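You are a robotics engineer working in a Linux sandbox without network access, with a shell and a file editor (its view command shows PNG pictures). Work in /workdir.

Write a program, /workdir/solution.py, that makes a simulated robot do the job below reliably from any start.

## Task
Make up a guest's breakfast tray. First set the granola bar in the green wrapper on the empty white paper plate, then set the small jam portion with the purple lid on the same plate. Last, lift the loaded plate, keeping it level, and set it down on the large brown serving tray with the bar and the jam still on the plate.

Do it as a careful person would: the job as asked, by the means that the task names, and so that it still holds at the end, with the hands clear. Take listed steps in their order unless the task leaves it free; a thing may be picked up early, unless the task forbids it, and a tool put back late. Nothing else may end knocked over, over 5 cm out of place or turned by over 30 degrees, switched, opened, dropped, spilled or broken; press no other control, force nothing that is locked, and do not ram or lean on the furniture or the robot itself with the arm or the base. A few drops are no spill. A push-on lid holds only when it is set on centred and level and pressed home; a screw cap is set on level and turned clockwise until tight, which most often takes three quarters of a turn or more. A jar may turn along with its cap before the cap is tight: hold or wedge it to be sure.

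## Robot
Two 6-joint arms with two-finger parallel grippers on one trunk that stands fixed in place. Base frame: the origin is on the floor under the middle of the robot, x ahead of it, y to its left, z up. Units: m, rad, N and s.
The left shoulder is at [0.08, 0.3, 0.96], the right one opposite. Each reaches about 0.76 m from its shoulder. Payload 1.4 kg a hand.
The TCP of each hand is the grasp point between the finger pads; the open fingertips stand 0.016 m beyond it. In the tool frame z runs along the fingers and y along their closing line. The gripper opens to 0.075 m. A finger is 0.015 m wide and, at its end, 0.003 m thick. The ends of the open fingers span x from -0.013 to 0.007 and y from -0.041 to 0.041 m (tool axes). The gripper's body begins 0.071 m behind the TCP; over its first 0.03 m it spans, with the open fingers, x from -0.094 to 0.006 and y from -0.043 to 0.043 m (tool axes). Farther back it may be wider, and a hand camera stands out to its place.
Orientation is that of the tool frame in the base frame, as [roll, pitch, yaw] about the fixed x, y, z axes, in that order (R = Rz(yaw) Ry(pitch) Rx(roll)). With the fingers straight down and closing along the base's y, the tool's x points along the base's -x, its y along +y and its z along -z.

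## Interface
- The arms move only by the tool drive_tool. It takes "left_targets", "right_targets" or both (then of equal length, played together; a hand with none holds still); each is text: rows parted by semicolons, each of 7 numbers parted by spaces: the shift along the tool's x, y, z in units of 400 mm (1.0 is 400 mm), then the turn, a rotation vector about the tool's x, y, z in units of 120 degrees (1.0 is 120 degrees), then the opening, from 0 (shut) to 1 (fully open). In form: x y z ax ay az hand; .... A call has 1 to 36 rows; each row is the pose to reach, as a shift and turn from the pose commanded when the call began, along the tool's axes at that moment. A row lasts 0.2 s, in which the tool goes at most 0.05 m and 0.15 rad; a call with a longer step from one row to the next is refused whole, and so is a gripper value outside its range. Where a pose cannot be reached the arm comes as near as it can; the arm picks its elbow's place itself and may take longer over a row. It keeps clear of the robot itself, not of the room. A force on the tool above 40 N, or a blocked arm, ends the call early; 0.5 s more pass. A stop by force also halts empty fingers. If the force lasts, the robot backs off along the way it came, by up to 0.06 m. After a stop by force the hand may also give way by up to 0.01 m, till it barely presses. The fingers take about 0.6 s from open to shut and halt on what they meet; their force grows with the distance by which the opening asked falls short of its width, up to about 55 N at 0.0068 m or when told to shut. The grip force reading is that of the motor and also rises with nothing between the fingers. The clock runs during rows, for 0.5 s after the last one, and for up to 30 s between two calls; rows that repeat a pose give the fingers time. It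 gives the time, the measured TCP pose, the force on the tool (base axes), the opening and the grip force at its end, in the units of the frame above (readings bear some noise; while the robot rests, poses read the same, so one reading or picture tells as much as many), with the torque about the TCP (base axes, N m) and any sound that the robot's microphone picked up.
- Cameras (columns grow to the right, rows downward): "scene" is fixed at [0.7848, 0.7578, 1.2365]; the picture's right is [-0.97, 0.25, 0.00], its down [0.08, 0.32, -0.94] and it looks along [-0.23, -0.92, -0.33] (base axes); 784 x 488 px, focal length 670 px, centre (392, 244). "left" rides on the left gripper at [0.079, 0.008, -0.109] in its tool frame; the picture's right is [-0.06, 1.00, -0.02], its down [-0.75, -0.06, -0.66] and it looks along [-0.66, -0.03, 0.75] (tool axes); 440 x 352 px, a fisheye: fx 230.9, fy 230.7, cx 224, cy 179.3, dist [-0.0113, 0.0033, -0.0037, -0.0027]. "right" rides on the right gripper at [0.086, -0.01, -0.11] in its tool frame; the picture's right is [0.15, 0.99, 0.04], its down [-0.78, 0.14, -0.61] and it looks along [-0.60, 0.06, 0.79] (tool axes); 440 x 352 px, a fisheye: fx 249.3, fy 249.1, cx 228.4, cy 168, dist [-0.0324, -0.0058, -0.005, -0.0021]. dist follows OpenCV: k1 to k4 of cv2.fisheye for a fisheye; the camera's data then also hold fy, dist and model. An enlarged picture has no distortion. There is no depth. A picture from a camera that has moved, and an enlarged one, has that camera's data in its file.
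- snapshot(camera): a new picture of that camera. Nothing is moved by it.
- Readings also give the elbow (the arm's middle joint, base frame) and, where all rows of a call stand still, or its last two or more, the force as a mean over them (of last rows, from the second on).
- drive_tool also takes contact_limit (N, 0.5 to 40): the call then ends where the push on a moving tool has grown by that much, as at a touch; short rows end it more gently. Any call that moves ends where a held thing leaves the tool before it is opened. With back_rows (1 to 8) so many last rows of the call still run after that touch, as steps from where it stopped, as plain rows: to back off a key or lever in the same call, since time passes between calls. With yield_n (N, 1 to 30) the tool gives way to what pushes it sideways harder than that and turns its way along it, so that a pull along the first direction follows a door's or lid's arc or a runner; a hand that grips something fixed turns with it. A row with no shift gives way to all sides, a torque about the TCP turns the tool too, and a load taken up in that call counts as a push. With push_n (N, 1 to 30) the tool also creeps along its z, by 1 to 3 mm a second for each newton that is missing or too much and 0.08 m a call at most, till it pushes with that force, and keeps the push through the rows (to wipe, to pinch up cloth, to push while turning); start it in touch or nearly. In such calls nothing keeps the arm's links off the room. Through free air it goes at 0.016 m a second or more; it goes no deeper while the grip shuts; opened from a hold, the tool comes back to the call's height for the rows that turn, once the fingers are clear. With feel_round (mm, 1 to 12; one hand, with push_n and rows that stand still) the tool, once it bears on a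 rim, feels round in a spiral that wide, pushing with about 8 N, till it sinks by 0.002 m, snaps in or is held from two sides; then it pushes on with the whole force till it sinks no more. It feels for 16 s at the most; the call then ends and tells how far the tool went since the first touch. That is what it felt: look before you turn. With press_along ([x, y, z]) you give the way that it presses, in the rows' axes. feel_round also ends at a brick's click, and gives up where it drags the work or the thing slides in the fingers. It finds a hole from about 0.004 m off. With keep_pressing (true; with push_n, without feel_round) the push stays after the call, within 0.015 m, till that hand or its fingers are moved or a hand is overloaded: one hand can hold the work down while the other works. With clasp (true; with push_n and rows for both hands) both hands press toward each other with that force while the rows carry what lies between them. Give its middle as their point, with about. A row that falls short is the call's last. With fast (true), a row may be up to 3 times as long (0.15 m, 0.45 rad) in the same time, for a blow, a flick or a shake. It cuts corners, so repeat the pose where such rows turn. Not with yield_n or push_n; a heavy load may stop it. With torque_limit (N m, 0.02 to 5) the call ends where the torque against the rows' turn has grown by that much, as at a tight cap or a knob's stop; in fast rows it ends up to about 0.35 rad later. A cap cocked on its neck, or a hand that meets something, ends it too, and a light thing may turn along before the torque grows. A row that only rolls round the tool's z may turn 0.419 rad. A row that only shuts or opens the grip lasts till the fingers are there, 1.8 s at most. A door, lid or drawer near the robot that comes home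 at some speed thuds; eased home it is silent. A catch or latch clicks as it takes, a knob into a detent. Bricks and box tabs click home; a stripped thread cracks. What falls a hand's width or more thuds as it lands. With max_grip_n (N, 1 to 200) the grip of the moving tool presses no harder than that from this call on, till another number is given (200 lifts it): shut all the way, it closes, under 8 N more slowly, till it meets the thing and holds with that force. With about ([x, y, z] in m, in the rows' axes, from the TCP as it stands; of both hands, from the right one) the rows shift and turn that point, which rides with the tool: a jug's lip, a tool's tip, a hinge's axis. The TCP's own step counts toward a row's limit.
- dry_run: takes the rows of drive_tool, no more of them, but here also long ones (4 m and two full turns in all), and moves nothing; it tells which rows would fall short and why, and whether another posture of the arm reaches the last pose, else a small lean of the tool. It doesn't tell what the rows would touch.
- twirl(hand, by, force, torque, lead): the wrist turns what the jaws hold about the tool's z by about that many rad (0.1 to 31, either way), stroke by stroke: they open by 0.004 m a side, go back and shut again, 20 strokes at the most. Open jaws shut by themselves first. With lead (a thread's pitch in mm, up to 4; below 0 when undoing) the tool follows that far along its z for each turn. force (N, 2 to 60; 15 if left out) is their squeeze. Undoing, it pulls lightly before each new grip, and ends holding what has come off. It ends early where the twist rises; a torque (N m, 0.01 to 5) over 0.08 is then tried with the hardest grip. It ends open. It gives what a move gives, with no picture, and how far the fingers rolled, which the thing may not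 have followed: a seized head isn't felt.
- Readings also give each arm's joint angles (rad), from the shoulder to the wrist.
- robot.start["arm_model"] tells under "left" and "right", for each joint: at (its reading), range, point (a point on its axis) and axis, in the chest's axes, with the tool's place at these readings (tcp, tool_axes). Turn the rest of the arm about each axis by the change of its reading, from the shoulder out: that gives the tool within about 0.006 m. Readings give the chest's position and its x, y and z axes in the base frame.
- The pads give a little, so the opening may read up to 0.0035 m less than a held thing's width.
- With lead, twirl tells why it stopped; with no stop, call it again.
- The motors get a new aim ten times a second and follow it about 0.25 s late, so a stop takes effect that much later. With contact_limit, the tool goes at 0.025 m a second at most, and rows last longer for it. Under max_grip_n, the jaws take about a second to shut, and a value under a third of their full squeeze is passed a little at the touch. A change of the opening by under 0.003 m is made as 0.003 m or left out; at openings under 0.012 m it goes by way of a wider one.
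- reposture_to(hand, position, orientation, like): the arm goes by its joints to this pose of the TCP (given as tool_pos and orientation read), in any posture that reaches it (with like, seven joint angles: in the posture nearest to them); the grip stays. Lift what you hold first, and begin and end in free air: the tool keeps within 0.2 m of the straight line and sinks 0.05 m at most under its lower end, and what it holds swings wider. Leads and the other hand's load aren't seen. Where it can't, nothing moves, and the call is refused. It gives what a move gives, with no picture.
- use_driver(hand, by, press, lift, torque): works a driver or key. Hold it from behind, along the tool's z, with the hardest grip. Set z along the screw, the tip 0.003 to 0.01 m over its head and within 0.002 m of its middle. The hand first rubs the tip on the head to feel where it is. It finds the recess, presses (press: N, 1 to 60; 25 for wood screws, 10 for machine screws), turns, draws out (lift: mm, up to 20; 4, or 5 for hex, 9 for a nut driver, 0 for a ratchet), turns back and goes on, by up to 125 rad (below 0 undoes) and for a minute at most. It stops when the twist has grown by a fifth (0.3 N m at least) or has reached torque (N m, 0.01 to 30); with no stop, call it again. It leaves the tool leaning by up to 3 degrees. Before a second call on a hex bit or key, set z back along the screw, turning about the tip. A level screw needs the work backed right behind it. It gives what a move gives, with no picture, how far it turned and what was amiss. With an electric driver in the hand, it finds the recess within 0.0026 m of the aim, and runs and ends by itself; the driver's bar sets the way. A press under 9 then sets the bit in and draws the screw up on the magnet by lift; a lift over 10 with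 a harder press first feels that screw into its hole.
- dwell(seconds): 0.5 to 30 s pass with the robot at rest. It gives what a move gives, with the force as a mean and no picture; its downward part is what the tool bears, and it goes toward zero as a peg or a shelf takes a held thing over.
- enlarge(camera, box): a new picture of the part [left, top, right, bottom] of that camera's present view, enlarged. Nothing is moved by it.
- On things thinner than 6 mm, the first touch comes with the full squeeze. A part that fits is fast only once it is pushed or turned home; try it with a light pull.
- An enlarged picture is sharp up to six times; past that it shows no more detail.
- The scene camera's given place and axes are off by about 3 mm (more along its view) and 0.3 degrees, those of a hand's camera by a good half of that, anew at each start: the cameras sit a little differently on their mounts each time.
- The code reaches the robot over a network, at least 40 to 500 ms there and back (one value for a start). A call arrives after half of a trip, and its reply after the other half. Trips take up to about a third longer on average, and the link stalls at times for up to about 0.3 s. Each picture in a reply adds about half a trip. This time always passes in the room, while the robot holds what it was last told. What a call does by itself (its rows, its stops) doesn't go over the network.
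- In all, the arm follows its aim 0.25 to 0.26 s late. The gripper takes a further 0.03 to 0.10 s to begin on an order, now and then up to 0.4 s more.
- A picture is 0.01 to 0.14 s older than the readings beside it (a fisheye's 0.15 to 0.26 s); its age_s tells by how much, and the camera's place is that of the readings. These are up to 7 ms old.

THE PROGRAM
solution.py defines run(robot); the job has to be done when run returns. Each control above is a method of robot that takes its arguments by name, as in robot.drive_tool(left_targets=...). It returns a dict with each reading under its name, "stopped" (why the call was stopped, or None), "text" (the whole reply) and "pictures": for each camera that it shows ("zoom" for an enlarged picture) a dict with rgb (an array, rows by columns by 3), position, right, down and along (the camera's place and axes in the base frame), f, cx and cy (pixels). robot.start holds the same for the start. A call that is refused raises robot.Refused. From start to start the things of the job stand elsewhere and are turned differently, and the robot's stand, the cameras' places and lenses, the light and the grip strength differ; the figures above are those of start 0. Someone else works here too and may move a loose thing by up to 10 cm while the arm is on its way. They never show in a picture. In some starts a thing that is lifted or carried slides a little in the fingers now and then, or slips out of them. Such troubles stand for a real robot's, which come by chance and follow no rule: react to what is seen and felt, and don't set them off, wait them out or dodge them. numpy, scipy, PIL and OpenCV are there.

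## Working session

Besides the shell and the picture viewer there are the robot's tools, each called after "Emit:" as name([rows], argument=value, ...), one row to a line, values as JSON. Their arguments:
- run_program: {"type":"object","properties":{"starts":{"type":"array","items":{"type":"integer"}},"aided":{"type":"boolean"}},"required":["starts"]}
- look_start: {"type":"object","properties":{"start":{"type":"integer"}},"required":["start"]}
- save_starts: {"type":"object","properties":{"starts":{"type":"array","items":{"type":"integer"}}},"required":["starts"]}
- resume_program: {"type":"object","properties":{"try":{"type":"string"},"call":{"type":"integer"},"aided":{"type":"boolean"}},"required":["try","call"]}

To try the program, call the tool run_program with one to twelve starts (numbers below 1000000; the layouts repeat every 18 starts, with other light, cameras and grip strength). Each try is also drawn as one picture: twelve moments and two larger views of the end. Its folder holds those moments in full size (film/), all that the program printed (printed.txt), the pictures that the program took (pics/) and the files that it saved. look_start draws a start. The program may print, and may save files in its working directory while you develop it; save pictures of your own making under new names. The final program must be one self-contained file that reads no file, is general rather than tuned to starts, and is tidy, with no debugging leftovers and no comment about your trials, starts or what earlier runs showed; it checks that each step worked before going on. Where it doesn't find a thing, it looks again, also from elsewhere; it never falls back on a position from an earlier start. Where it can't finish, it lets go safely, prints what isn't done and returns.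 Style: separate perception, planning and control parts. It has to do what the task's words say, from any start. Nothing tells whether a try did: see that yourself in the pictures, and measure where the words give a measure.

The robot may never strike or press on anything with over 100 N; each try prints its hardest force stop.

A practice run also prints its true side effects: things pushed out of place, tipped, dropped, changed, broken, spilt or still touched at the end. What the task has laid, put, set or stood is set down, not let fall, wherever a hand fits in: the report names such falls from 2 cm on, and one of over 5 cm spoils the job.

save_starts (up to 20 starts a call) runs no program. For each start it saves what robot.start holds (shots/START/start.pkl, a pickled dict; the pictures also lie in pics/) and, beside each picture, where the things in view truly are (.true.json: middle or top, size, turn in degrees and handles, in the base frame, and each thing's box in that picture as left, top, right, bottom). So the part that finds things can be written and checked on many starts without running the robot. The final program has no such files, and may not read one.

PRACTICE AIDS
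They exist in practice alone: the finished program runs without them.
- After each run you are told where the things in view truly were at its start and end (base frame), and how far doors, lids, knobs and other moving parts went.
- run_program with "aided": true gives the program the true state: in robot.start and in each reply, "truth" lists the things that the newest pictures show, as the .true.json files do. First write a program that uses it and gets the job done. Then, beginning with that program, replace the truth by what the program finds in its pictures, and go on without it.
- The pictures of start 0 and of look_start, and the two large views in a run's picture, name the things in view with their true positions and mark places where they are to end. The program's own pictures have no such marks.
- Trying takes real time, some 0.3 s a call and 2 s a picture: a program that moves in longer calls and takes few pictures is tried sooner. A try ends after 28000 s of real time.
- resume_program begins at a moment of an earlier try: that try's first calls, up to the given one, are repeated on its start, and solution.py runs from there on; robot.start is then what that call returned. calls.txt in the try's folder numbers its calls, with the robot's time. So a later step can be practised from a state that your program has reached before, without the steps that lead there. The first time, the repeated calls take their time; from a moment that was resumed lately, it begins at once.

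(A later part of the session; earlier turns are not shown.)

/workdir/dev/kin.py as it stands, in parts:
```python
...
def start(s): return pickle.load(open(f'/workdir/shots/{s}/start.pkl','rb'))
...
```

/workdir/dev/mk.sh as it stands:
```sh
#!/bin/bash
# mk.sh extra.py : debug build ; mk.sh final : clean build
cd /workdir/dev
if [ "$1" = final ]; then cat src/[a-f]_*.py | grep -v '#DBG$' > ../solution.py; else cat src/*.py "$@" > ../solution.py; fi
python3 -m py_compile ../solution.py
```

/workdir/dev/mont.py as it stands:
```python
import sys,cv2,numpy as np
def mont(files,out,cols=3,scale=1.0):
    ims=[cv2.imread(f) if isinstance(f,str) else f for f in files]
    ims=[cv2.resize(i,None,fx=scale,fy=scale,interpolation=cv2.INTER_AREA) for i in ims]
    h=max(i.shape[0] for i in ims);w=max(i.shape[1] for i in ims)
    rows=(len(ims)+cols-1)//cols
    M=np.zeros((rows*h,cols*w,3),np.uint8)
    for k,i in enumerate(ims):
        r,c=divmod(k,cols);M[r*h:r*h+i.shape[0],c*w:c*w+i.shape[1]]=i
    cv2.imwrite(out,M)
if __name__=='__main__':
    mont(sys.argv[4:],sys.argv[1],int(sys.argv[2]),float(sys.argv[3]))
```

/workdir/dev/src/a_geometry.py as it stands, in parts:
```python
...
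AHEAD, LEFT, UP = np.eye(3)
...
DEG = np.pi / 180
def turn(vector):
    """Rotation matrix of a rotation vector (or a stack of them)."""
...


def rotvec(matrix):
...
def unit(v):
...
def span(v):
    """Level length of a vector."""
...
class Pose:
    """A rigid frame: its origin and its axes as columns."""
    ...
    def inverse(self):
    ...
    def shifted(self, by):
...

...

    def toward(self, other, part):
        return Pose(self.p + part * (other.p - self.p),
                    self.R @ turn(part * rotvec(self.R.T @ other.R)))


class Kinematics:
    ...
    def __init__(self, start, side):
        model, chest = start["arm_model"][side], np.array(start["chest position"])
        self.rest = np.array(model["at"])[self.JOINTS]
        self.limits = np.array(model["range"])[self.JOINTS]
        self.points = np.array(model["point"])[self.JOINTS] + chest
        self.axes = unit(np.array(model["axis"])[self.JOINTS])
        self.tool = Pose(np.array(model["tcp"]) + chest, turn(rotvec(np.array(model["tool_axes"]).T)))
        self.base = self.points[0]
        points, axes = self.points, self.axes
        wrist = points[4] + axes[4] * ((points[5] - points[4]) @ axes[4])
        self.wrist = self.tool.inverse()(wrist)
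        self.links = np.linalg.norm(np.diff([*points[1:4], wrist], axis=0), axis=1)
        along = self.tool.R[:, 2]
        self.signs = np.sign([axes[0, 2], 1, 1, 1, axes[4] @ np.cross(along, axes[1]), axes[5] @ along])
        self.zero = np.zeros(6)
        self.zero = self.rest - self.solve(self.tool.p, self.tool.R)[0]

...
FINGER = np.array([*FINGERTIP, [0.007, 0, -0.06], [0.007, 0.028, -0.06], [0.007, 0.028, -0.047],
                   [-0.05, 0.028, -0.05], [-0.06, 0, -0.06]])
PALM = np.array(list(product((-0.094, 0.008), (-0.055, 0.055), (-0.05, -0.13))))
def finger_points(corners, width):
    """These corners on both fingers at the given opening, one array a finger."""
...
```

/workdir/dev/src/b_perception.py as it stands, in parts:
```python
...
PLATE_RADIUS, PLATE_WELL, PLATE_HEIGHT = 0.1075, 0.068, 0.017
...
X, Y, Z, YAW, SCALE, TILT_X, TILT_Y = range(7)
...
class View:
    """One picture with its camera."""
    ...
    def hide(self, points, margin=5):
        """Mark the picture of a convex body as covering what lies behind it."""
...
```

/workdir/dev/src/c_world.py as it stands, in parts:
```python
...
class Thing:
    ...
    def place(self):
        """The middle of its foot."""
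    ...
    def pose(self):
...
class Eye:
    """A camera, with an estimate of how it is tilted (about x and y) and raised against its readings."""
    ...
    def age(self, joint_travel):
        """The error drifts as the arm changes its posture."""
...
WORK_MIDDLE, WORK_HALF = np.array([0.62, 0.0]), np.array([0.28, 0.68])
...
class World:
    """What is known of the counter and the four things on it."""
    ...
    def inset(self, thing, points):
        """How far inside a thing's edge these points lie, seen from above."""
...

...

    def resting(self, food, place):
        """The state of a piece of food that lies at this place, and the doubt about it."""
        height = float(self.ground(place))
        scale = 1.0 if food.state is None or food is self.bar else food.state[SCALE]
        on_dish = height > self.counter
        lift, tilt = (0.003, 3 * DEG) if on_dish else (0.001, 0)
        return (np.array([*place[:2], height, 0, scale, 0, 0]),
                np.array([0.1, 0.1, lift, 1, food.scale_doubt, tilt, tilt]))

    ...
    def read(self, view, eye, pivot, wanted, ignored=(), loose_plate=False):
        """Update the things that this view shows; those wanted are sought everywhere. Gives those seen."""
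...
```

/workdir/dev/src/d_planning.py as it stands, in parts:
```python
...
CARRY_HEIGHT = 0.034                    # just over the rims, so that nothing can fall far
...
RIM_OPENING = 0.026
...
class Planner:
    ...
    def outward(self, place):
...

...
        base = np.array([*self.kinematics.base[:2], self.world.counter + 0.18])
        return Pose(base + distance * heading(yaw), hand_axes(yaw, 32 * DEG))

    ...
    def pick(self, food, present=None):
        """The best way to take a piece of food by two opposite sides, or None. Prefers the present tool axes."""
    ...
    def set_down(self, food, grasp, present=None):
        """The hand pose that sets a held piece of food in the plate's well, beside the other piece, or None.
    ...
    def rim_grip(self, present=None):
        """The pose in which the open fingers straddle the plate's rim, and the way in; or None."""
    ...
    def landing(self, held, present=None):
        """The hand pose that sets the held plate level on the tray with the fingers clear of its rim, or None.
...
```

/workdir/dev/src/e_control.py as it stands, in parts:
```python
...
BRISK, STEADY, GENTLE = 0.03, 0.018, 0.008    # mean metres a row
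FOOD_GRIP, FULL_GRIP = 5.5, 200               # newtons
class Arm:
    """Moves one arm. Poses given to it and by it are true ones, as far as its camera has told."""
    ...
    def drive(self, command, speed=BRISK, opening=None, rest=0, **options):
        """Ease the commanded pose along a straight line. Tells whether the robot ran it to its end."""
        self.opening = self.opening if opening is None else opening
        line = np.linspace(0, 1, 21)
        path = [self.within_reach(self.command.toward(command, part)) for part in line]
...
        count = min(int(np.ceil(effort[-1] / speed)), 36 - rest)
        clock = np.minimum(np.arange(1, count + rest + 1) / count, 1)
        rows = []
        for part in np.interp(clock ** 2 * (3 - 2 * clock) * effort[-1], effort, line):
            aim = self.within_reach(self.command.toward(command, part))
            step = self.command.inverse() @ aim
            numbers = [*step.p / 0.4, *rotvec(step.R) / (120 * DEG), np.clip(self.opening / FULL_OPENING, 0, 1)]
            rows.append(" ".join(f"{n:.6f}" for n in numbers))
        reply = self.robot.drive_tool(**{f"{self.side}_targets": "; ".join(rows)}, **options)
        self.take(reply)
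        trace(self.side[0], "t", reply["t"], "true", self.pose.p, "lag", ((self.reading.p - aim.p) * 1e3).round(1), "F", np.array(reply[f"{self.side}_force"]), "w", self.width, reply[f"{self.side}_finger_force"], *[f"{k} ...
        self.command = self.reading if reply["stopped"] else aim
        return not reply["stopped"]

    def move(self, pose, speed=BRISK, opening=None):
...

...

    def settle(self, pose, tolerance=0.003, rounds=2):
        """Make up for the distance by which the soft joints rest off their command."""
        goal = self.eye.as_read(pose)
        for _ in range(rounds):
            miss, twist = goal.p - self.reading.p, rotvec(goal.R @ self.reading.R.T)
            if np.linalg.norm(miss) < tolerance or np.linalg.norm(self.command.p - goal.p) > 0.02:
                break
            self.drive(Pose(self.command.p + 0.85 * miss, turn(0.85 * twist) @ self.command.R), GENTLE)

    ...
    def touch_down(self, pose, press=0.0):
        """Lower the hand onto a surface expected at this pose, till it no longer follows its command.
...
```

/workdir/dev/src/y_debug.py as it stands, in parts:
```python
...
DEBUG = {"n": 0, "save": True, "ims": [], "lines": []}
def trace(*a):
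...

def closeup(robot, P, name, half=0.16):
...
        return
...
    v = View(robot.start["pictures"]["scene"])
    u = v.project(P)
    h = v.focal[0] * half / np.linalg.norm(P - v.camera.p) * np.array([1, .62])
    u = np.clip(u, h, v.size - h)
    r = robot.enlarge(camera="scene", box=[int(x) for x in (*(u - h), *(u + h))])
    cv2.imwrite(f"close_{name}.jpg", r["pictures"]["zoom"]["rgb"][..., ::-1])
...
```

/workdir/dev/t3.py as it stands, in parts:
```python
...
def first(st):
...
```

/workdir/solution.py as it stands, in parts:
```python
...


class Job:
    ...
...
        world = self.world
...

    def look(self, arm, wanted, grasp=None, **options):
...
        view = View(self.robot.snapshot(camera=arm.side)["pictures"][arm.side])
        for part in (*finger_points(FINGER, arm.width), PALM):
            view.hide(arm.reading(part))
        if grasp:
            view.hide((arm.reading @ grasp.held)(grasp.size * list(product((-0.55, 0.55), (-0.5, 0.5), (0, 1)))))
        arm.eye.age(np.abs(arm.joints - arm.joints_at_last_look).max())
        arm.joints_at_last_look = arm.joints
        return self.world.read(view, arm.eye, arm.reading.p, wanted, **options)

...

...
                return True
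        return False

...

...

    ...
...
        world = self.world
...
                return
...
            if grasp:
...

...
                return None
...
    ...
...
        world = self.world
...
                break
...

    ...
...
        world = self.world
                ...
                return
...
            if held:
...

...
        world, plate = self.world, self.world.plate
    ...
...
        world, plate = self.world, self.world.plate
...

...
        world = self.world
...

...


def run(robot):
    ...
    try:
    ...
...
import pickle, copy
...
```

```bash
cd /workdir/dev && python3 - <<'EOF'
import re
def sub(path, old, new, count=1):
    s=open(path).read(); assert old in s, (path, old); open(path,'w').write(s.replace(old,new,count))

# geometry: distance between poses
sub('src/a_geometry.py', '''    def toward(self, other, part):''', '''    def distance(self, other):
        """How far apart two poses are; a turn counts by the arc of a short lever."""
        return max(np.linalg.norm(other.p - self.p), 0.33 * np.linalg.norm(rotvec(self.R.T @ other.R)))

    def toward(self, other, part):''')
sub('src/e_control.py', '''        effort = np.cumsum([0] + [1e-6 + max(np.linalg.norm(b.p - a.p), 0.33 * np.linalg.norm(rotvec(a.R.T @ b.R)))
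                                  for a, b in zip(path, path[1:])])
''', '''        effort = np.cumsum([0] + [1e-6 + a.distance(b) for a, b in zip(path, path[1:])])
''')
sub('src/d_planning.py', '''    def lookout(self, place, distance=0.42):
        """A high pose from which the hand's camera overlooks the counter toward a place."""
        yaw = self.outward(place)
''', '''    def lookout(self, yaw, distance=0.42):
        """A high pose from which the hand's camera overlooks the counter in this direction."""
''')
sub('src/e_control.py', '''    def settle(self''', '''    def rise(self, height):
        """Go straight up, if the hand is lower than this."""
        if self.pose.p[2] < height - 0.015:
            self.drive(self.command.shifted((height - self.pose.p[2]) * UP), STEADY)

    def settle(self''')
sub('src/c_world.py', '''    def resting(self, food, place):''', '''    def lies_on(self, thing, dish):
        """Whether a thing lies well inside a dish."""
        margin = PLATE_RADIUS - 0.01 if thing is self.plate else PLATE_RADIUS - PLATE_WELL + 0.005
        return self.inset(dish, thing.place) > margin

    def resting(self, food, place):''')
EOF
cat > src/f_task.py <<'EOF'
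# ======================================================================================
# The job
# ======================================================================================

ATTEMPTS = 6


class Unfinished(Exception):
    """A step of the job cannot be done."""


class Job:
    def __init__(self, robot):
        self.robot = robot
        self.world = World(robot.start["chest position"][2])
        self.arms = [Arm(robot, side, self.world) for side in ("left", "right")]
        self.scene = Eye("scene", [0.3 * DEG, 0.3 * DEG, 0.04])

    # ---- looking ----

    def survey(self):
        """A first look from the scene camera. The size of the dishes in it tells how high the counter is."""
        world = self.world
        view = View(self.robot.start["pictures"]["scene"])
        seen = world.read(view, self.scene, np.array([*WORK_MIDDLE, world.counter]), [world.plate, world.tray])
        for thing in seen:
            thing.state[Z] -= self.scene.error[2]
        world.counter -= self.scene.error[2]
        self.scene.error[2] = 0

    def look(self, arm, wanted, grasp=None, **options):
        """Take a picture with a hand's camera and update the world from it. Gives the things seen."""
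        view = View(self.robot.snapshot(camera=arm.side)["pictures"][arm.side])
        for part in (*finger_points(FINGER, arm.width), PALM):
            view.hide(arm.reading(part))
        if grasp:
            view.hide((arm.reading @ grasp.held)(grasp.size * list(product((-0.55, 0.55), (-0.5, 0.5), (0, 1)))))
        arm.eye.age(np.abs(arm.joints - arm.joints_at_last_look).max())
        arm.joints_at_last_look = arm.joints
        return self.world.read(view, arm.eye, arm.reading.p, wanted, **options)

    def stand_back(self, arm, yaw=0.0):
        """Take an empty hand up to its lookout."""
        lookout = arm.plan.lookout(yaw)
        if arm.pose.distance(lookout) > 0.04:
            arm.rise(self.world.counter + 0.1)
            arm.move(lookout, opening=RIM_OPENING)

    def find(self, arm, things):
        """Look out for things with one hand, from several places if need be. Tells whether all were seen."""
        for other in self.arms:
            if other is not arm:
                self.stand_back(other)
        missing = set(things)
        for swing in np.array([0, 20, -20, 45, -45]) * DEG:
            places = [thing.place for thing in missing if thing.state is not None] or [np.array([*WORK_MIDDLE, 0])]
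            self.stand_back(arm, np.clip(arm.plan.outward(np.mean(places, axis=0)) + swing, -55 * DEG, 55 * DEG))
            missing -= self.look(arm, missing)
            if not missing:
                return True
        return False

    def arms_by_reach(self, *things):
        """The arms, the one that reaches these things best first."""
        places = np.array([thing.place for thing in things if thing.state is not None] or [np.zeros(3)])
        return sorted(self.arms, key=lambda arm: span(places - arm.kinematics.base).max())

    def locate(self, *things):
        """Find things with the hand that is to work on them. Gives that hand's arm."""
        for arm in self.arms_by_reach(*things):
            if self.find(arm, things):
                best = self.arms_by_reach(*things)[0]
                return best if best is not arm and self.find(best, things) else arm
        raise Unfinished("cannot find the " + " or the ".join(thing.name for thing in things))

    # ---- the food ----

    def load(self, food):
        """Get a piece of food onto the plate, and see that it lies there."""
        world = self.world
        for _ in range(ATTEMPTS):
            arm = self.locate(food, world.plate)
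            if world.lies_on(food, world.plate):
                return
            trace("== take", food.name)  #DBG
            grasp = self.take_food(arm, food)
            if grasp:
                trace("== put", food.name)  #DBG
                self.put_food(arm, food, grasp)
        raise Unfinished(f"the {food.name} does not come to lie on the plate")

    def take_food(self, arm, food):
        """Close in on a piece of food under the hand's camera, and lift it. Gives the grasp, or None."""
        grasp, height = arm.plan.pick(food), 0.06
        for _ in range(ATTEMPTS):
            if grasp is None:
                return None
            aim = grasp.pose
            arm.rise(aim.p[2] + height)
            arm.move(aim.shifted(height * UP), opening=grasp.opening)
            if food not in self.look(arm, [food]):
                return None
            grasp = arm.plan.pick(food, aim.R)
            steady = grasp and span(grasp.pose.p - aim.p) < 0.025 and grasp.pose.distance(aim) < 0.08
            if steady and height < 0.06:
                break
            height = 0.024 if steady else 0.06
        else:
            return None
        arm.move(grasp.pose.shifted(0.018 * UP), GENTLE, grasp.opening)
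        arm.settle(grasp.pose.shifted((arm.pose.p[2] - grasp.pose.p[2]) * UP))
        if arm.touch_down(grasp.pose) > 0.009:
            return None
        closeup(self.robot, arm.pose.p, "down")  #DBG
        arm.grip(0, FOOD_GRIP)
        if abs(arm.width - grasp.size[1]) < 0.012:
            above = arm.pose.shifted(CARRY_HEIGHT * UP)
            if arm.move(above, GENTLE) and arm.width > grasp.size[1] / 2:
                closeup(self.robot, arm.pose.p, "held")  #DBG
                return grasp
        arm.grip(grasp.opening)
        return None

    def put_food(self, arm, food, grasp):
        """Carry the held food low over to the plate and set it down there."""
        world = self.world
        source = arm.pose.shifted(-CARRY_HEIGHT * UP)
        goal = arm.plan.set_down(food, grasp)
        for _ in range(ATTEMPTS):
            aim = goal or source
            if not arm.move(aim.shifted(CARRY_HEIGHT * UP), STEADY) or arm.width < grasp.size[1] / 2:
                break
            if goal is None:
                break
            self.look(arm, [world.plate], grasp, ignored=[food])
            goal = arm.plan.set_down(food, grasp, aim)
            if goal and span(goal.p - aim.p) < 0.02:
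                break
        if arm.width > grasp.size[1] / 2:
            goal = goal or source
            arm.move(goal.shifted(0.018 * UP), GENTLE)
            arm.settle(goal.shifted((arm.pose.p[2] - goal.p[2]) * UP))
            arm.touch_down(goal)
            closeup(self.robot, arm.pose.p, "set")  #DBG
            arm.grip(arm.width + 0.014)

    # ---- the plate ----

    def serve(self):
        """Get the loaded plate onto the tray, and see that it stands there."""
        world = self.world
        for _ in range(ATTEMPTS):
            arm = self.locate(world.plate, world.tray)
            if world.lies_on(world.plate, world.tray):
                return
            trace("== take plate")  #DBG
            held = self.take_plate(arm)
            if held:
                trace("== put plate")  #DBG
                self.put_plate(arm, held)
        raise Unfinished("the plate does not come to stand on the tray")

    def take_plate(self, arm):
        """Pinch the plate's rim and lift it. Gives its pose in tool axes, or None."""
        world, plate = self.world, self.world.plate
        food = [world.bar, world.jam]
        grip, close = arm.plan.rim_grip(), False
        for _ in range(ATTEMPTS):
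            if grip is None:
                return None
            aim, inward = grip
            stand_off = aim.shifted(0.015 * UP - 0.04 * inward if close else 0.08 * UP - 0.06 * inward)
            arm.rise(stand_off.p[2])
            arm.move(stand_off, STEADY if close else BRISK, RIM_OPENING)
            if plate not in self.look(arm, [plate], ignored=food):
                return None
            grip = arm.plan.rim_grip(aim.R)
            steady = grip and span(grip[0].p - aim.p) < 0.015
            if steady and close:
                break
            close = steady
        else:
            return None
        aim, inward = grip
        arm.move(aim.shifted(0.002 * UP - 0.028 * inward), GENTLE)
        arm.settle(aim.shifted(0.001 * UP - 0.026 * inward), 0.002)
        arm.drive(arm.command.shifted(aim.p - arm.pose.p - 0.002 * UP), GENTLE)
        trace("miss", (arm.pose.p - aim.p) * 1e3)  #DBG
        closeup(self.robot, arm.pose.p + 0.04 * inward, "in")  #DBG
        arm.grip(0, FULL_GRIP)
        closeup(self.robot, arm.pose.p + 0.04 * inward, "shut")  #DBG
        held = arm.pose.inverse() @ plate.pose.shifted(RIM_OPENING / 2 * UP)
        arm.move(aim.shifted(0.03 * UP), GENTLE)
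        held = self.plate_in_hand(arm, held)
        closeup(self.robot, arm.pose.p + 0.04 * inward, "up")  #DBG
        if held is None:
            self.let_go_of_plate(arm)
        return held

    def plate_in_hand(self, arm, held):
        """Look how the plate sits in the hand. Gives its pose in tool axes, or None if it is not held."""
        world, plate = self.world, self.world.plate
        expected = arm.pose @ held
        plate.state[:3] = expected.p
        plate.state[TILT_X:] = np.cross(UP, expected.R[:, 2])[:2]
        seen = self.look(arm, [world.tray], ignored=[world.bar, world.jam], loose_plate=True)
        if plate not in seen or plate.place[2] < world.counter + 0.012:
            return None
        return arm.pose.inverse() @ plate.pose

    def put_plate(self, arm, held):
        """Carry the plate level and low to the tray, and set it down there."""
        world = self.world
        level = Pose(np.array([*world.plate.place[:2], world.counter]), np.eye(3)) @ held.inverse()
        arm.move(level.shifted(CARRY_HEIGHT * UP), GENTLE)
        goal = arm.plan.landing(held)
        for _ in range(ATTEMPTS):
            aim = goal or level
            arm.move(aim.shifted(CARRY_HEIGHT * UP), STEADY)
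            held = self.plate_in_hand(arm, held)
            if held is None or goal is None:
                break
            goal = arm.plan.landing(held, aim)
            if goal and span(goal.p - aim.p) < 0.02:
                break
        if held:
            goal = goal or level
            closeup(self.robot, (arm.pose @ held).p, "over", 0.25)  #DBG
            arm.move(goal.shifted(0.018 * UP), GENTLE)
            arm.touch_down(goal)
            closeup(self.robot, arm.pose.p, "landed")  #DBG
        self.let_go_of_plate(arm)

    def let_go_of_plate(self, arm):
        """Open the fingers, raise the wrist over any rim behind them, and draw them out."""
        tip = arm.command(0.016 * UP)
        along = arm.command.R[:, 2]
        raised = turn(10 * DEG * unit(np.cross(UP, along)))
        arm.grip(0.02)
        arm.drive(Pose(tip + raised @ (arm.command.p - tip) + 0.004 * UP, raised @ arm.command.R), GENTLE)
        closeup(self.robot, arm.pose.p, "opened")  #DBG
        arm.drive(arm.command.shifted(-0.04 * along), GENTLE)
        closeup(self.robot, arm.pose.p, "out")  #DBG


def run(robot):
    job = Job(robot)
    world = job.world
    try:
        job.survey()
        job.load(world.bar)
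        job.load(world.jam)
        job.serve()
        print("done")
    except Unfinished as trouble:
        print("Not done:", trouble)
EOF
python3 - <<'EOF'
s=open('/workdir/dev/src/y_debug.py').read()
s=s.replace('''def closeup(robot, P, name, half=0.16):
''','''def closeup(robot, P, name, half=0.16):
    if not robot.start.get("truth"):
        return
    DEBUG["c"] = DEBUG.get("c", 0) + 1
    name = f"{DEBUG['c']:02d}{name}"
''')
s=s.replace('''    for t in r.get("truth") or []:
        if t["name"] in ("granola bar", "paper plate", "jam portion"):
            trace("TRUTH", name, t["name"], t["centre"], "yaw", t["yaw"], "tilt", t["tilt"], t["foot_top_z"])''','''    trace("TRUTH", name, *[f"| {t['name'].split()[1][:4]} {t['centre']} y{t['yaw']:.0f} t{t['tilt']}" for t in r.get("truth") or []
                           if t["name"] in ("granola bar", "paper plate", "jam portion", "serving tray")])''')
open('/workdir/dev/src/y_debug.py','w').write(s)
EOF
./mk.sh
```

```text
(no output)
```

Emit:
run_program(starts=[0,1,3], aided=true)

```text
start 0: the program ran to its end; ended at 256 s after 186 calls; force stops 0; side effects: none; picture: runs/009_start0/film.png
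truly, at the start (base frame, m): granola bar middle [0.638, 0.21, 0.872], turned -77.0 degrees; paper plate middle [0.537, 0.028, 0.873], turned -17.0 degrees; jam portion middle [0.503, 0.225, 0.871], turned -74.0 degrees; serving tray middle [0.705, -0.324, 0.873], turned -102.0 degrees; plastic cup middle [0.748, 0.445, 0.911], turned 29.0 degrees; upper cutlery drawer middle [0.679, -0.481, 0.654], slid to 0.0 (shut 0.0, open 0.42); crockery cupboard door middle [0.487, 0.238, 0.48], turned to 0.0 degrees (shut 0.0, open 100.0)
truly, at the end (base frame, m): granola bar middle [0.537, 0.011, 0.878], turned -45.0 degrees; paper plate middle [0.531, 0.008, 0.873], turned -25.0 degrees; jam portion middle [0.58, 0.035, 0.876], turned -153.0 degrees; serving tray middle [0.705, -0.324, 0.873], turned -102.0 degrees; plastic cup middle [0.748, 0.445, 0.911], turned 29.0 degrees
truly, parts that move: upper cutlery drawer slides from 0 (shut) to 420 (open) mm: 0 at the start, 0 to 0 on the way, 0 at the end; crockery cupboard door turns from 0 (shut) to 100 (open) degrees: 0 at the start, 0 to 0 on the way, 0 at the end
Not done: the plate does not come to stand on the tray

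start 1: the program ran to its end; ended at 129 s after 95 calls; force stops 0; side effects: none; picture: runs/009_start1/film.png
truly, at the start (base frame, m): granola bar middle [0.531, 0.408, 0.871], turned -58.0 degrees; paper plate middle [0.603, 0.091, 0.872], turned 1.0 degrees; jam portion middle [0.61, 0.313, 0.87], turned 151.0 degrees; serving tray middle [0.745, -0.249, 0.872], turned -97.0 degrees
truly, at the end (base frame, m): granola bar middle [0.725, -0.299, 0.885], turned -76.0 degrees; paper plate middle [0.746, -0.293, 0.88], turned -55.0 degrees; jam portion middle [0.782, -0.29, 0.884], turned -1.0 degrees; serving tray middle [0.746, -0.25, 0.872], turned -97.0 degrees
truly, parts that move: crockery cupboard door turns from 0 (shut) to 100 (open) degrees: 0 at the start, 0 to 0 on the way, 0 at the end; upper cutlery drawer slides from 0 (shut) to 420 (open) mm: 0 at the start, 0 to 0 on the way, 0 at the end
done

start 3: the program ran to its end; ended at 51 s after 33 calls; force stops 0; side effects: none; picture: runs/009_start3/film.png
truly, at the start (base frame, m): granola bar middle [0.631, 0.41, 0.877], turned 173.0 degrees; paper plate middle [0.595, 0.055, 0.878], turned 12.0 degrees; jam portion middle [0.621, 0.313, 0.877], turned -135.0 degrees; serving tray middle [0.638, -0.36, 0.878], turned 94.0 degrees; upper cutlery drawer middle [0.72, -0.456, 0.659], slid to 0.0 (shut 0.0, open 0.42)
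truly, at the end (base frame, m): granola bar middle [0.7, 0.401, 0.877], turned 173.0 degrees; paper plate middle [0.595, 0.055, 0.878], turned 12.0 degrees; jam portion middle [0.621, 0.313, 0.877], turned -135.0 degrees; serving tray middle [0.638, -0.36, 0.878], turned 94.0 degrees; plastic cup middle [0.874, 0.516, 0.912], turned 61.0 degrees; orange half middle [1.059, 0.331, 0.89], turned -72.0 degrees; orange half middle [1.082, 0.246, 0.89], turned -79.0 degrees; citrus tray middle [1.112, 0.3, 0.882], turned -75.0 degrees; orange half middle [1.143, 0.353, 0.89], turned -73.0 degrees
truly, parts that move: upper cutlery drawer slides from 0 (shut) to 420 (open) mm: 0 at the start, 0 to 0 on the way, 0 at the end
Not done: the granola bar does not come to lie on the plate
```

```bash
cd /workdir && cat > dev/nt.sh <<'EOF'
#!/bin/bash
# nt.sh rundir : notes without perception detail
grep -v -E "accept\?|misfit|shown" $1/notes.txt | sed -E 's/granola //g; s/ portion//g; s/ +/ /g; s/\[ /[/g; s/ \]/]/g; s/([^0-9])0\./\1./g' | cut -c1-${2:-220}
EOF
chmod +x dev/nt.sh; dev/nt.sh runs/009_start1; python3 dev/mont.py dev/m1.png 4 0.5 runs/009_start1/close_*.jpg
```

```text
LOOK 1 scene err [-.0079 -.0495 -18.1736] +- [.184 .2155 3.6638] | plate [.608 .07 .86 . .997 . .] | tray [.756 -.275 .86 83.34 1.011 . .] | bar [.535 .388 .86 119.579 .996 . .] | jam [.614 .291 .86 79.743 .992 . .]
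r t 4.8 true [.396 -.2986 .9729] lag [-.8 1.2 -5.2] F [-2.5 -1. -3.1] w .075 .1
r t 6.8 true [.4805 -.2988 1.0535] lag [.5 1.1 -4.6] F [5.8 .5 2.4] w .0262 .1
l t 8.6 true [.2724 .5819 .9734] lag [-.5 -1.2 -4.7] F [-.2 -.8 -2.4] w .075 .1
l t 12 true [.4718 .2435 1.0583] lag [-4.2 1.3 .2] F [-3.8 1. -3.5] w .0262 0
LOOK 2 left err [-1.2459 1.7012 15.5463] +- [.4744 .5517 2.8586] | plate [.598 .084 .878 . 1. . .] | bar [.538 .403 .878 119.942 1. . .] | jam [.612 .305 .878 58.977 1.001 . .]
== take bar
pick bar cost .26 skew/lean/side [. 30. .] off 0 need 28 slack .04491 gaps [.013 .085 .059] open .06002 True
l t 15.6 true [.5361 .406 .9585] lag [-.1 -.9 3.1] F [-7.7 -3.9 -2.4] w .0602 0
LOOK 3 left err [-1.0277 1.6562 16.4422] +- [1.0175 1.152 3.1974] | bar [.533 .407 .878 120.268 .995 . .] | jam [.607 .311 .878 59.759 1.007 . .]
pick bar cost .2817 skew/lean/side [. 30. .] off 0 need 28 slack .04848 gaps [.013 .084 .059] open .05982 True
l t 17.5 true [.5286 .4098 .9112] lag [-2.2 -1.2 -8.1] F [7.9 3.5 .5] w .0602 .1
LOOK 4 left err [-1.4535 1.4287 16.5646] +- [1.0045 1.1606 2.3727] | bar [.534 .406 .878 119.905 .998 . .]
pick bar cost .2842 skew/lean/side [. 30. .] off 0 need 28 slack .04704 gaps [.013 .082 .059] open .05994 True
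l t 19 true [.5301 .4094 .9114] lag [-1.8 -.5 -2.] F [5. 1.5 .7] w .0602 .1
l t 20.1 true [.5328 .4104 .9018] lag [-. .2 3.4] F [2.5 .9 .9] w .0602 .1
l t 20.9 true [.533 .4107 .8988] lag [.6 .8 4.4] F [1.7 1.2 1.1] w .0602 .2
l t 21.7 true [.5327 .4109 .8975] lag [.9 1.4 7.1] F [6.6 2.9 3.7] w .0602 .1
l t 22.5 true [.5328 .4106 .8972] lag [1.3 1.6 10.8] F [7.3 4.1 6.9] w .0602 .6
l t 23.3 true [.5329 .4101 .8973] lag [1.9 1.4 14.9] F [-2. -1.5 5.5] w .0602 .2
l t 24.4 true [.5304 .409 .8982] lag [-.6 .3 4.] F [-5.6 -3. -1.5] w .0602 .1
touched [-1.5168 -.9136 2.7782]
TRUTH 01down | bar [.531, .408, .871] y-58 t0 | plat [.603, .091, .872] y1 t0 | port [.61, .313, .87] y151 t0 | tray [.745, -.249, .872] y-97 t0
l t 27.9 true [.5304 .4089 .8982] lag [-.6 .2 4.] F [-5.5 -1.8 -.4] w .0348 5.4
l t 29.5 true [.5276 .4081 .9251] lag [-2.8 -.8 -7.1] F [-4.5 -2.9 -3.6] w .0348 6.2
TRUTH 02held | bar [.527, .406, .898] y-58 t1 | plat [.603, .091, .872] y1 t0 | port [.61, .313, .87] y151 t0 | tray [.745, -.249, .872] y-97 t0
== put bar
place bar cost .7612 d [-.006 -.018] swing/tip [. .] slack/over/near/lens [.02 .004 .161 .048]
l t 34.6 true [.5881 .0694 .9351] lag [-.3 2.1 2.6] F [-8. 4.8 -1.9] w .0348 5.4
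LOOK 5 left err [-.4305 1.8576 13.1956] +- [.4293 .4281 .6953] | plate [.605 .085 .878 . 1. . .]
place bar cost 1.09 d [-.006 -.018] swing/tip [. .] slack/over/near/lens [.018 .004 .159 .048]
l t 36.4 true [.5936 .0689 .9232] lag [-1.2 .4 6.8] F [.1 .3 .3] w .0348 6.3
l t 37.4 true [.5948 .0686 .9078] lag [-.5 .3 6.4] F [4.6 -2.6 2.6] w .0348 5.8
l t 38.2 true [.5951 .0686 .9034] lag [-.2 .4 6.] F [1.2 -1.6 1.1] w .0348 6.2
l t 39 true [.598 .0668 .9029] lag [2.9 -1.4 9.5] F [7.2 -3.2 4.2] w .0348 5.8
l t 39.9 true [.598 .0669 .9026] lag [4.5 -2.1 13.2] F [6.3 -3.2 4.2] w .0348 5.8
l t 40.9 true [.5946 .0684 .904] lag [1.1 -.6 3.4] F [-2.1 .8 .1] w .0348 6.5
touched [-.1519 -.0958 5.5655]
TRUTH 03set | bar [.596, .07, .878] y-20 t1 | plat [.603, .091, .872] y1 t0 | port [.61, .313, .87] y151 t0 | tray [.745, -.249, .872] y-97 t0
l t 42.9 true [.5942 .0677 .9038] lag [.7 -1.3 3.2] F [.7 -.4 -.5] w .0488 .1
l t 44.5 true [.5834 .0729 .9704] lag [1.8 -1.4 -4.5] F [4.4 -1.5 -.6] w .0488 0
l t 46.8 true [.4814 .2542 1.0572] lag [3.8 -1.3 -.9] F [5.4 -1.4 2.7] w .0269 0
LOOK 6 left err [-1.017 1.4891 15.489] +- [.4315 .4369 2.4498] | plate [.6 .088 .878 . .999 . .] | bar [.595 .064 .881 158.241 .997 .418 .915] | jam [.613 .309 .878 58.99 1.015 . .]
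LOOK 7 left err [-1.0943 1.5679 15.3936] +- [.373 .408 2.1179] | plate [.6 .088 .878 . 1. . .] | bar [.594 .064 .881 158.116 .996 .499 1.135] | jam [.613 .309 .878 58.883 1.018 . .]
== take jam
pick jam cost .3 skew/lean/side [. 36. .] off 0 need 28 slack .01837 gaps [.013 .066 .032] open .06367 True
l t 51.5 true [.6088 .3009 .9581] lag [.4 -3.7 2.9] F [-7. 1.7 -1.6] w .0638 .1
LOOK 8 left err [-1.3181 1.3525 11.5304] +- [.9315 .9551 3.1413] | jam [.61 .312 .878 59.969 1.027 . .]
pick jam cost .3724 skew/lean/side [. 36. .] off 0 need 28 slack .01739 gaps [.013 .068 .033] open .06398 True
l t 53.2 true [.6067 .3045 .9136] lag [-.7 -2.8 -5.6] F [12.2 -2.4 2.5] w .0638 .1
LOOK 9 left err [-1.3457 .808 12.0957] +- [.9197 .9669 2.2977] | jam [.61 .312 .878 60.206 1.025 . .]
pick jam cost .316 skew/lean/side [. 36. .] off 0 need 28 slack .0149 gaps [.013 .068 .032] open .06391 True
l t 54.7 true [.607 .3048 .9141] lag [-.6 -2.6 1.] F [4. -1.6 .8] w .0638 .1
l t 55.7 true [.6062 .3056 .8956] lag [-1.6 -3.1 -2.5] F [14.5 -3.3 3.3] w .0638 0
l t 56.6 true [.6064 .3055 .8947] lag [-2.1 -4.1 .6] F [8.2 -2.3 3.3] w .0639 .3
l t 57.4 true [.6064 .3056 .8945] lag [-2.7 -5. 4.4] F [11.9 -4.1 5.4] w .0639 .5
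l t 58.4 true [.6079 .3071 .9005] lag [-1.2 -3.5 -.5] F [-5.9 .5 -3.2] w .0638 .1
touched [.3421 -.3218 5.4028]
TRUTH 04down | bar [.596, .07, .877] y-20 t0 | plat [.603, .091, .872] y1 t0 | port [.61, .313, .87] y151 t0 | tray [.745, -.249, .872] y-97 t0
l t 61.6 true [.6088 .3091 .901] lag [-.3 -1.5 .] F [1.5 . -.1] w .0343 7.9
l t 63.2 true [.6087 .3088 .9376] lag [-.1 -.3 2.6] F [-7.6 .9 -2.4] w .0343 7.7
TRUTH 05held | bar [.596, .07, .877] y-20 t0 | plat [.603, .091, .872] y1 t0 | port [.611, .312, .908] y152 t1 | tray [.745, -.249, .872] y-97 t0
== put jam
place jam cost 1.107 d [.024 .03] swing/tip [-16. .] slack/over/near/lens [.027 .001 .011 .041]
l t 70.8 true [.6201 .1238 .9356] lag [.5 3.2 3.5] F [-4.4 1.6 -1.3] w .0343 7.3
LOOK 10 left err [-.4548 2.0855 13.1704] +- [.3468 .3848 .7326] | plate [.603 .086 .878 . 1. . .] | bar [.596 .062 .881 158.499 1.001 -.139 .233]
place jam cost 1.108 d [.018 .03] swing/tip [-16. .] slack/over/near/lens [.035 . .01 .043]
l t 72.8 true [.6201 .1212 .9143] lag [2.8 2.6 -1.9] F [11.7 -3. 2.7] w .0343 7.2
l t 73.7 true [.6189 .1197 .9137] lag [3.9 3.2 -2.5] F [5.8 .1 1.1] w .0343 7.4
l t 74.8 true [.6233 .1174 .9125] lag [9.1 1.5 11.3] F [11. -2.2 3.2] w .0343 7.1
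l t 75.6 true [.6229 .1173 .9122] lag [11.7 .7 15.] F [6.7 -1.1 4.] w .0343 6.8
l t 76.7 true [.6199 .1181 .9126] lag [8.7 1.5 3.4] F [-3.8 1.5 -.7] w .0343 7.7
touched [2.5684 -.5388 14.438]
TRUTH 06set | bar [.596, .07, .877] y-20 t0 | plat [.603, .091, .872] y1 t0 | port [.622, .121, .876] y54 t0 | tray [.745, -.249, .872] y-97 t0
l t 78.1 true [.6132 .1197 .9103] lag [2. 3.1 1.1] F [-5.1 1.4 -2.] w .0483 .1
l t 79.6 true [.6121 .1207 .9793] lag [.9 4.1 2.3] F [8.8 -2. 2.4] w .0483 0
l t 81.6 true [.4775 .2194 1.0565] lag [4.6 -4.1 -1.6] F [.9 .7 -.7] w .0264 .1
LOOK 11 left err [-.8421 2.0482 16.3188] +- [.4546 .4718 2.3627] | plate [.6 .087 .878 . 1. . .] | bar [.595 .064 .881 158.353 .996 .627 1.189] | jam [.621 .116 .881 142.897 1.023 .339 .367]
l t 83.7 true [.4811 .2995 1.0571] lag [1.1 -.6 -1.] F [6.7 .6 3.1] w .0264 .2
r t 85.3 true [.4577 -.1696 1.0572] lag [-.8 -2.4 -.9] F [-4.9 -1.2 -4.] w .0262 .1
LOOK 12 right err [-.6871 .3087 21.0109] +- [.3001 .3204 2.4965] | plate [.602 .09 .878 . 1.001 . .] | tray [.741 -.248 .878 84.438 .998 . .] | bar [.598 .074 .881 160.267 .999 -.265 .434] | jam [.621 .123 .881 144.094 1
== take plate
rim .4055 yaw/roll [15.7744 -90.] [.1184 .1293 .021]
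r t 90.3 true [.4466 .0431 .9867] lag [2.2 -.7 4.4] F [2.6 4.1 .9] w .0262 0
LOOK 13 right err [-.4178 .1665 13.3801] +- [.3935 .3375 1.8176] | plate [.605 .094 .878 . 1.001 . .]
rim .4108 yaw/roll [15.8359 -90.] [.118 .1294 .0167]
r t 92.2 true [.4628 .0497 .9187] lag [-4.4 -2.9 1.3] F [-3. -4.2 2.] w .0262 .1
LOOK 14 right err [-.6837 .0076 12.7642] +- [.2729 .3062 1.5996] | plate [.608 .093 .878 . 1. . .]
rim .4178 yaw/roll [15.5997 -90.] [.1186 .1268 .014]
r t 94 true [.4782 .0536 .9076] lag [-3.6 -1.6 3.2] F [-3.4 -3.5 1.8] w .0262 .1
r t 94.8 true [.4846 .0565 .9045] lag [-1.9 -.6 3.7] F [-.6 1. 1.8] w .0262 0
r t 96.2 true [.5091 .064 .9027] lag [-1.5 .7 6.] F [-3.2 -3.8 1.6] w .0262 0
miss [.3536 1.2509 .3277]
TRUTH 07in | bar [.596, .07, .877] y-20 t0 | plat [.603, .091, .872] y1 t0 | port [.621, .121, .876] y54 t0 | tray [.745, -.249, .872] y-97 t0
r t 97.6 true [.5083 .0633 .9004] lag [-2.3 -. 3.7] F [-2.1 -3.3 1.] w .0015 50.9
TRUTH 08shut | bar [.599, .07, .885] y-20 t3 | plat [.606, .09, .881] y0 t3 | port [.624, .122, .887] y55 t3 | tray [.745, -.249, .872] y-97 t0
r t 99.4 true [.506 .0596 .9152] lag [-2.7 -3.1 -17.2] F [-.4 -.3 -4.2] w .0015 51.2
LOOK 15 right err [-.7049 .0554 13.0859] +- [.5594 .5752 2.9923] | plate [.607 .087 .9 . 1. -.758 -.927]
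TRUTH 09up | bar [.596, .066, .896] y-20 t1 | plat [.604, .086, .891] y0 t1 | port [.621, .119, .895] y55 t1 | tray [.745, -.249, .872] y-97 t0
== put plate
r t 103.2 true [.5028 .0569 .9108] lag [-3.5 -2.5 -17.6] F [-1. -1.6 -4.3] w .0015 51.2
landing 6.86 [.008 -.048 .014 .0296 .0028] -45
r t 107.8 true [.669 -.2241 .9294] lag [-.7 4. -2.] F [-5.2 -3. -.2] w .0015 51.4
LOOK 16 right err [-.7242 .091 13.3674] +- [1.0367 1.0462 4.8804] | plate [.752 -.291 .911 . 1. .834 .099]
landing 7.855 [.008 -.048 .0153 .0296 .0001] -45
TRUTH 10over | bar [.726, -.294, .909] y-75 t2 | plat [.747, -.288, .904] y-54 t2 | port [.783, -.285, .908] y0 t2 | tray [.746, -.25, .872] y-97 t0
r t 111.6 true [.6678 -.2244 .9176] lag [.6 3.4 .8] F [2.9 .8 .7] w .0015 51.1
r t 112.7 true [.6677 -.225 .9057] lag [.8 4.4 3.9] F [-5.6 -1.9 1.8] w .0015 50.8
r t 113.5 true [.6684 -.2261 .9044] lag [1.7 4.7 6.6] F [4. 2.7 1.5] w .0014 51.3
r t 114.4 true [.6683 -.2271 .9024] lag [2.2 4.5 8.6] F [-9.5 -3.9 1.6] w .0014 50.8
r t 115.3 true [.6684 -.2272 .9025] lag [2.8 4.8 12.7] F [3.8 2.4 1.5] w .0014 51.6
r t 116.1 true [.6685 -.2275 .9022] lag [3.5 4.7 16.4] F [3. 1.5 1.5] w .0014 50.7
r t 117.1 true [.6683 -.2282 .9028] lag [3.3 4. 5.2] F [7.6 4.1 .3] w .0014 51
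touched [1.0672 -.444 4.0355]
TRUTH 11landed | bar [.725, -.299, .886] y-75 t1 | plat [.746, -.293, .881] y-55 t1 | port [.782, -.29, .886] y-1 t1 | tray [.746, -.25, .872] y-97 t0
r t 119.4 true [.6688 -.2274 .9037] lag [3.8 4.8 6.1] F [.9 1.3 .7] w .0204 0
r t 121.6 true [.6655 -.2319 .905] lag [.3 1.7 1.1] F [3.5 2.5 .1] w .0204 .2
TRUTH 12opened | bar [.725, -.299, .885] y-76 t0 | plat [.746, -.293, .88] y-55 t0 | port [.782, -.29, .884] y-1 t0 | tray [.746, -.25, .872] y-97 t0
r t 123.6 true [.6393 -.2125 .9144] lag [.9 -1.7 -8.5] F [8.3 3.2 -.3] w .0206 .1
TRUTH 13out | bar [.725, -.299, .885] y-76 t0 | plat [.746, -.293, .88] y-55 t0 | port [.782, -.29, .884] y-1 t0 | tray [.746, -.25, .872] y-97 t0
r t 125.2 true [.6297 -.2149 .9744] lag [-.4 -.7 -12.2] F [5.3 2. -.8] w .0206 0
r t 128.6 true [.4811 -.2801 1.0552] lag [1.5 1.4 -2.9] F [.1 -.9 -1.] w .0265 .1
LOOK 17 right err [.5123 .1722 15.1184] +- [.4449 .4193 2.8276] | plate [.752 -.295 .878 . 1.004 . .] | tray [.733 -.248 .878 83.112 .983 . .] | bar [.739 -.299 .881 103.581 1.003 -.109 .222]
```

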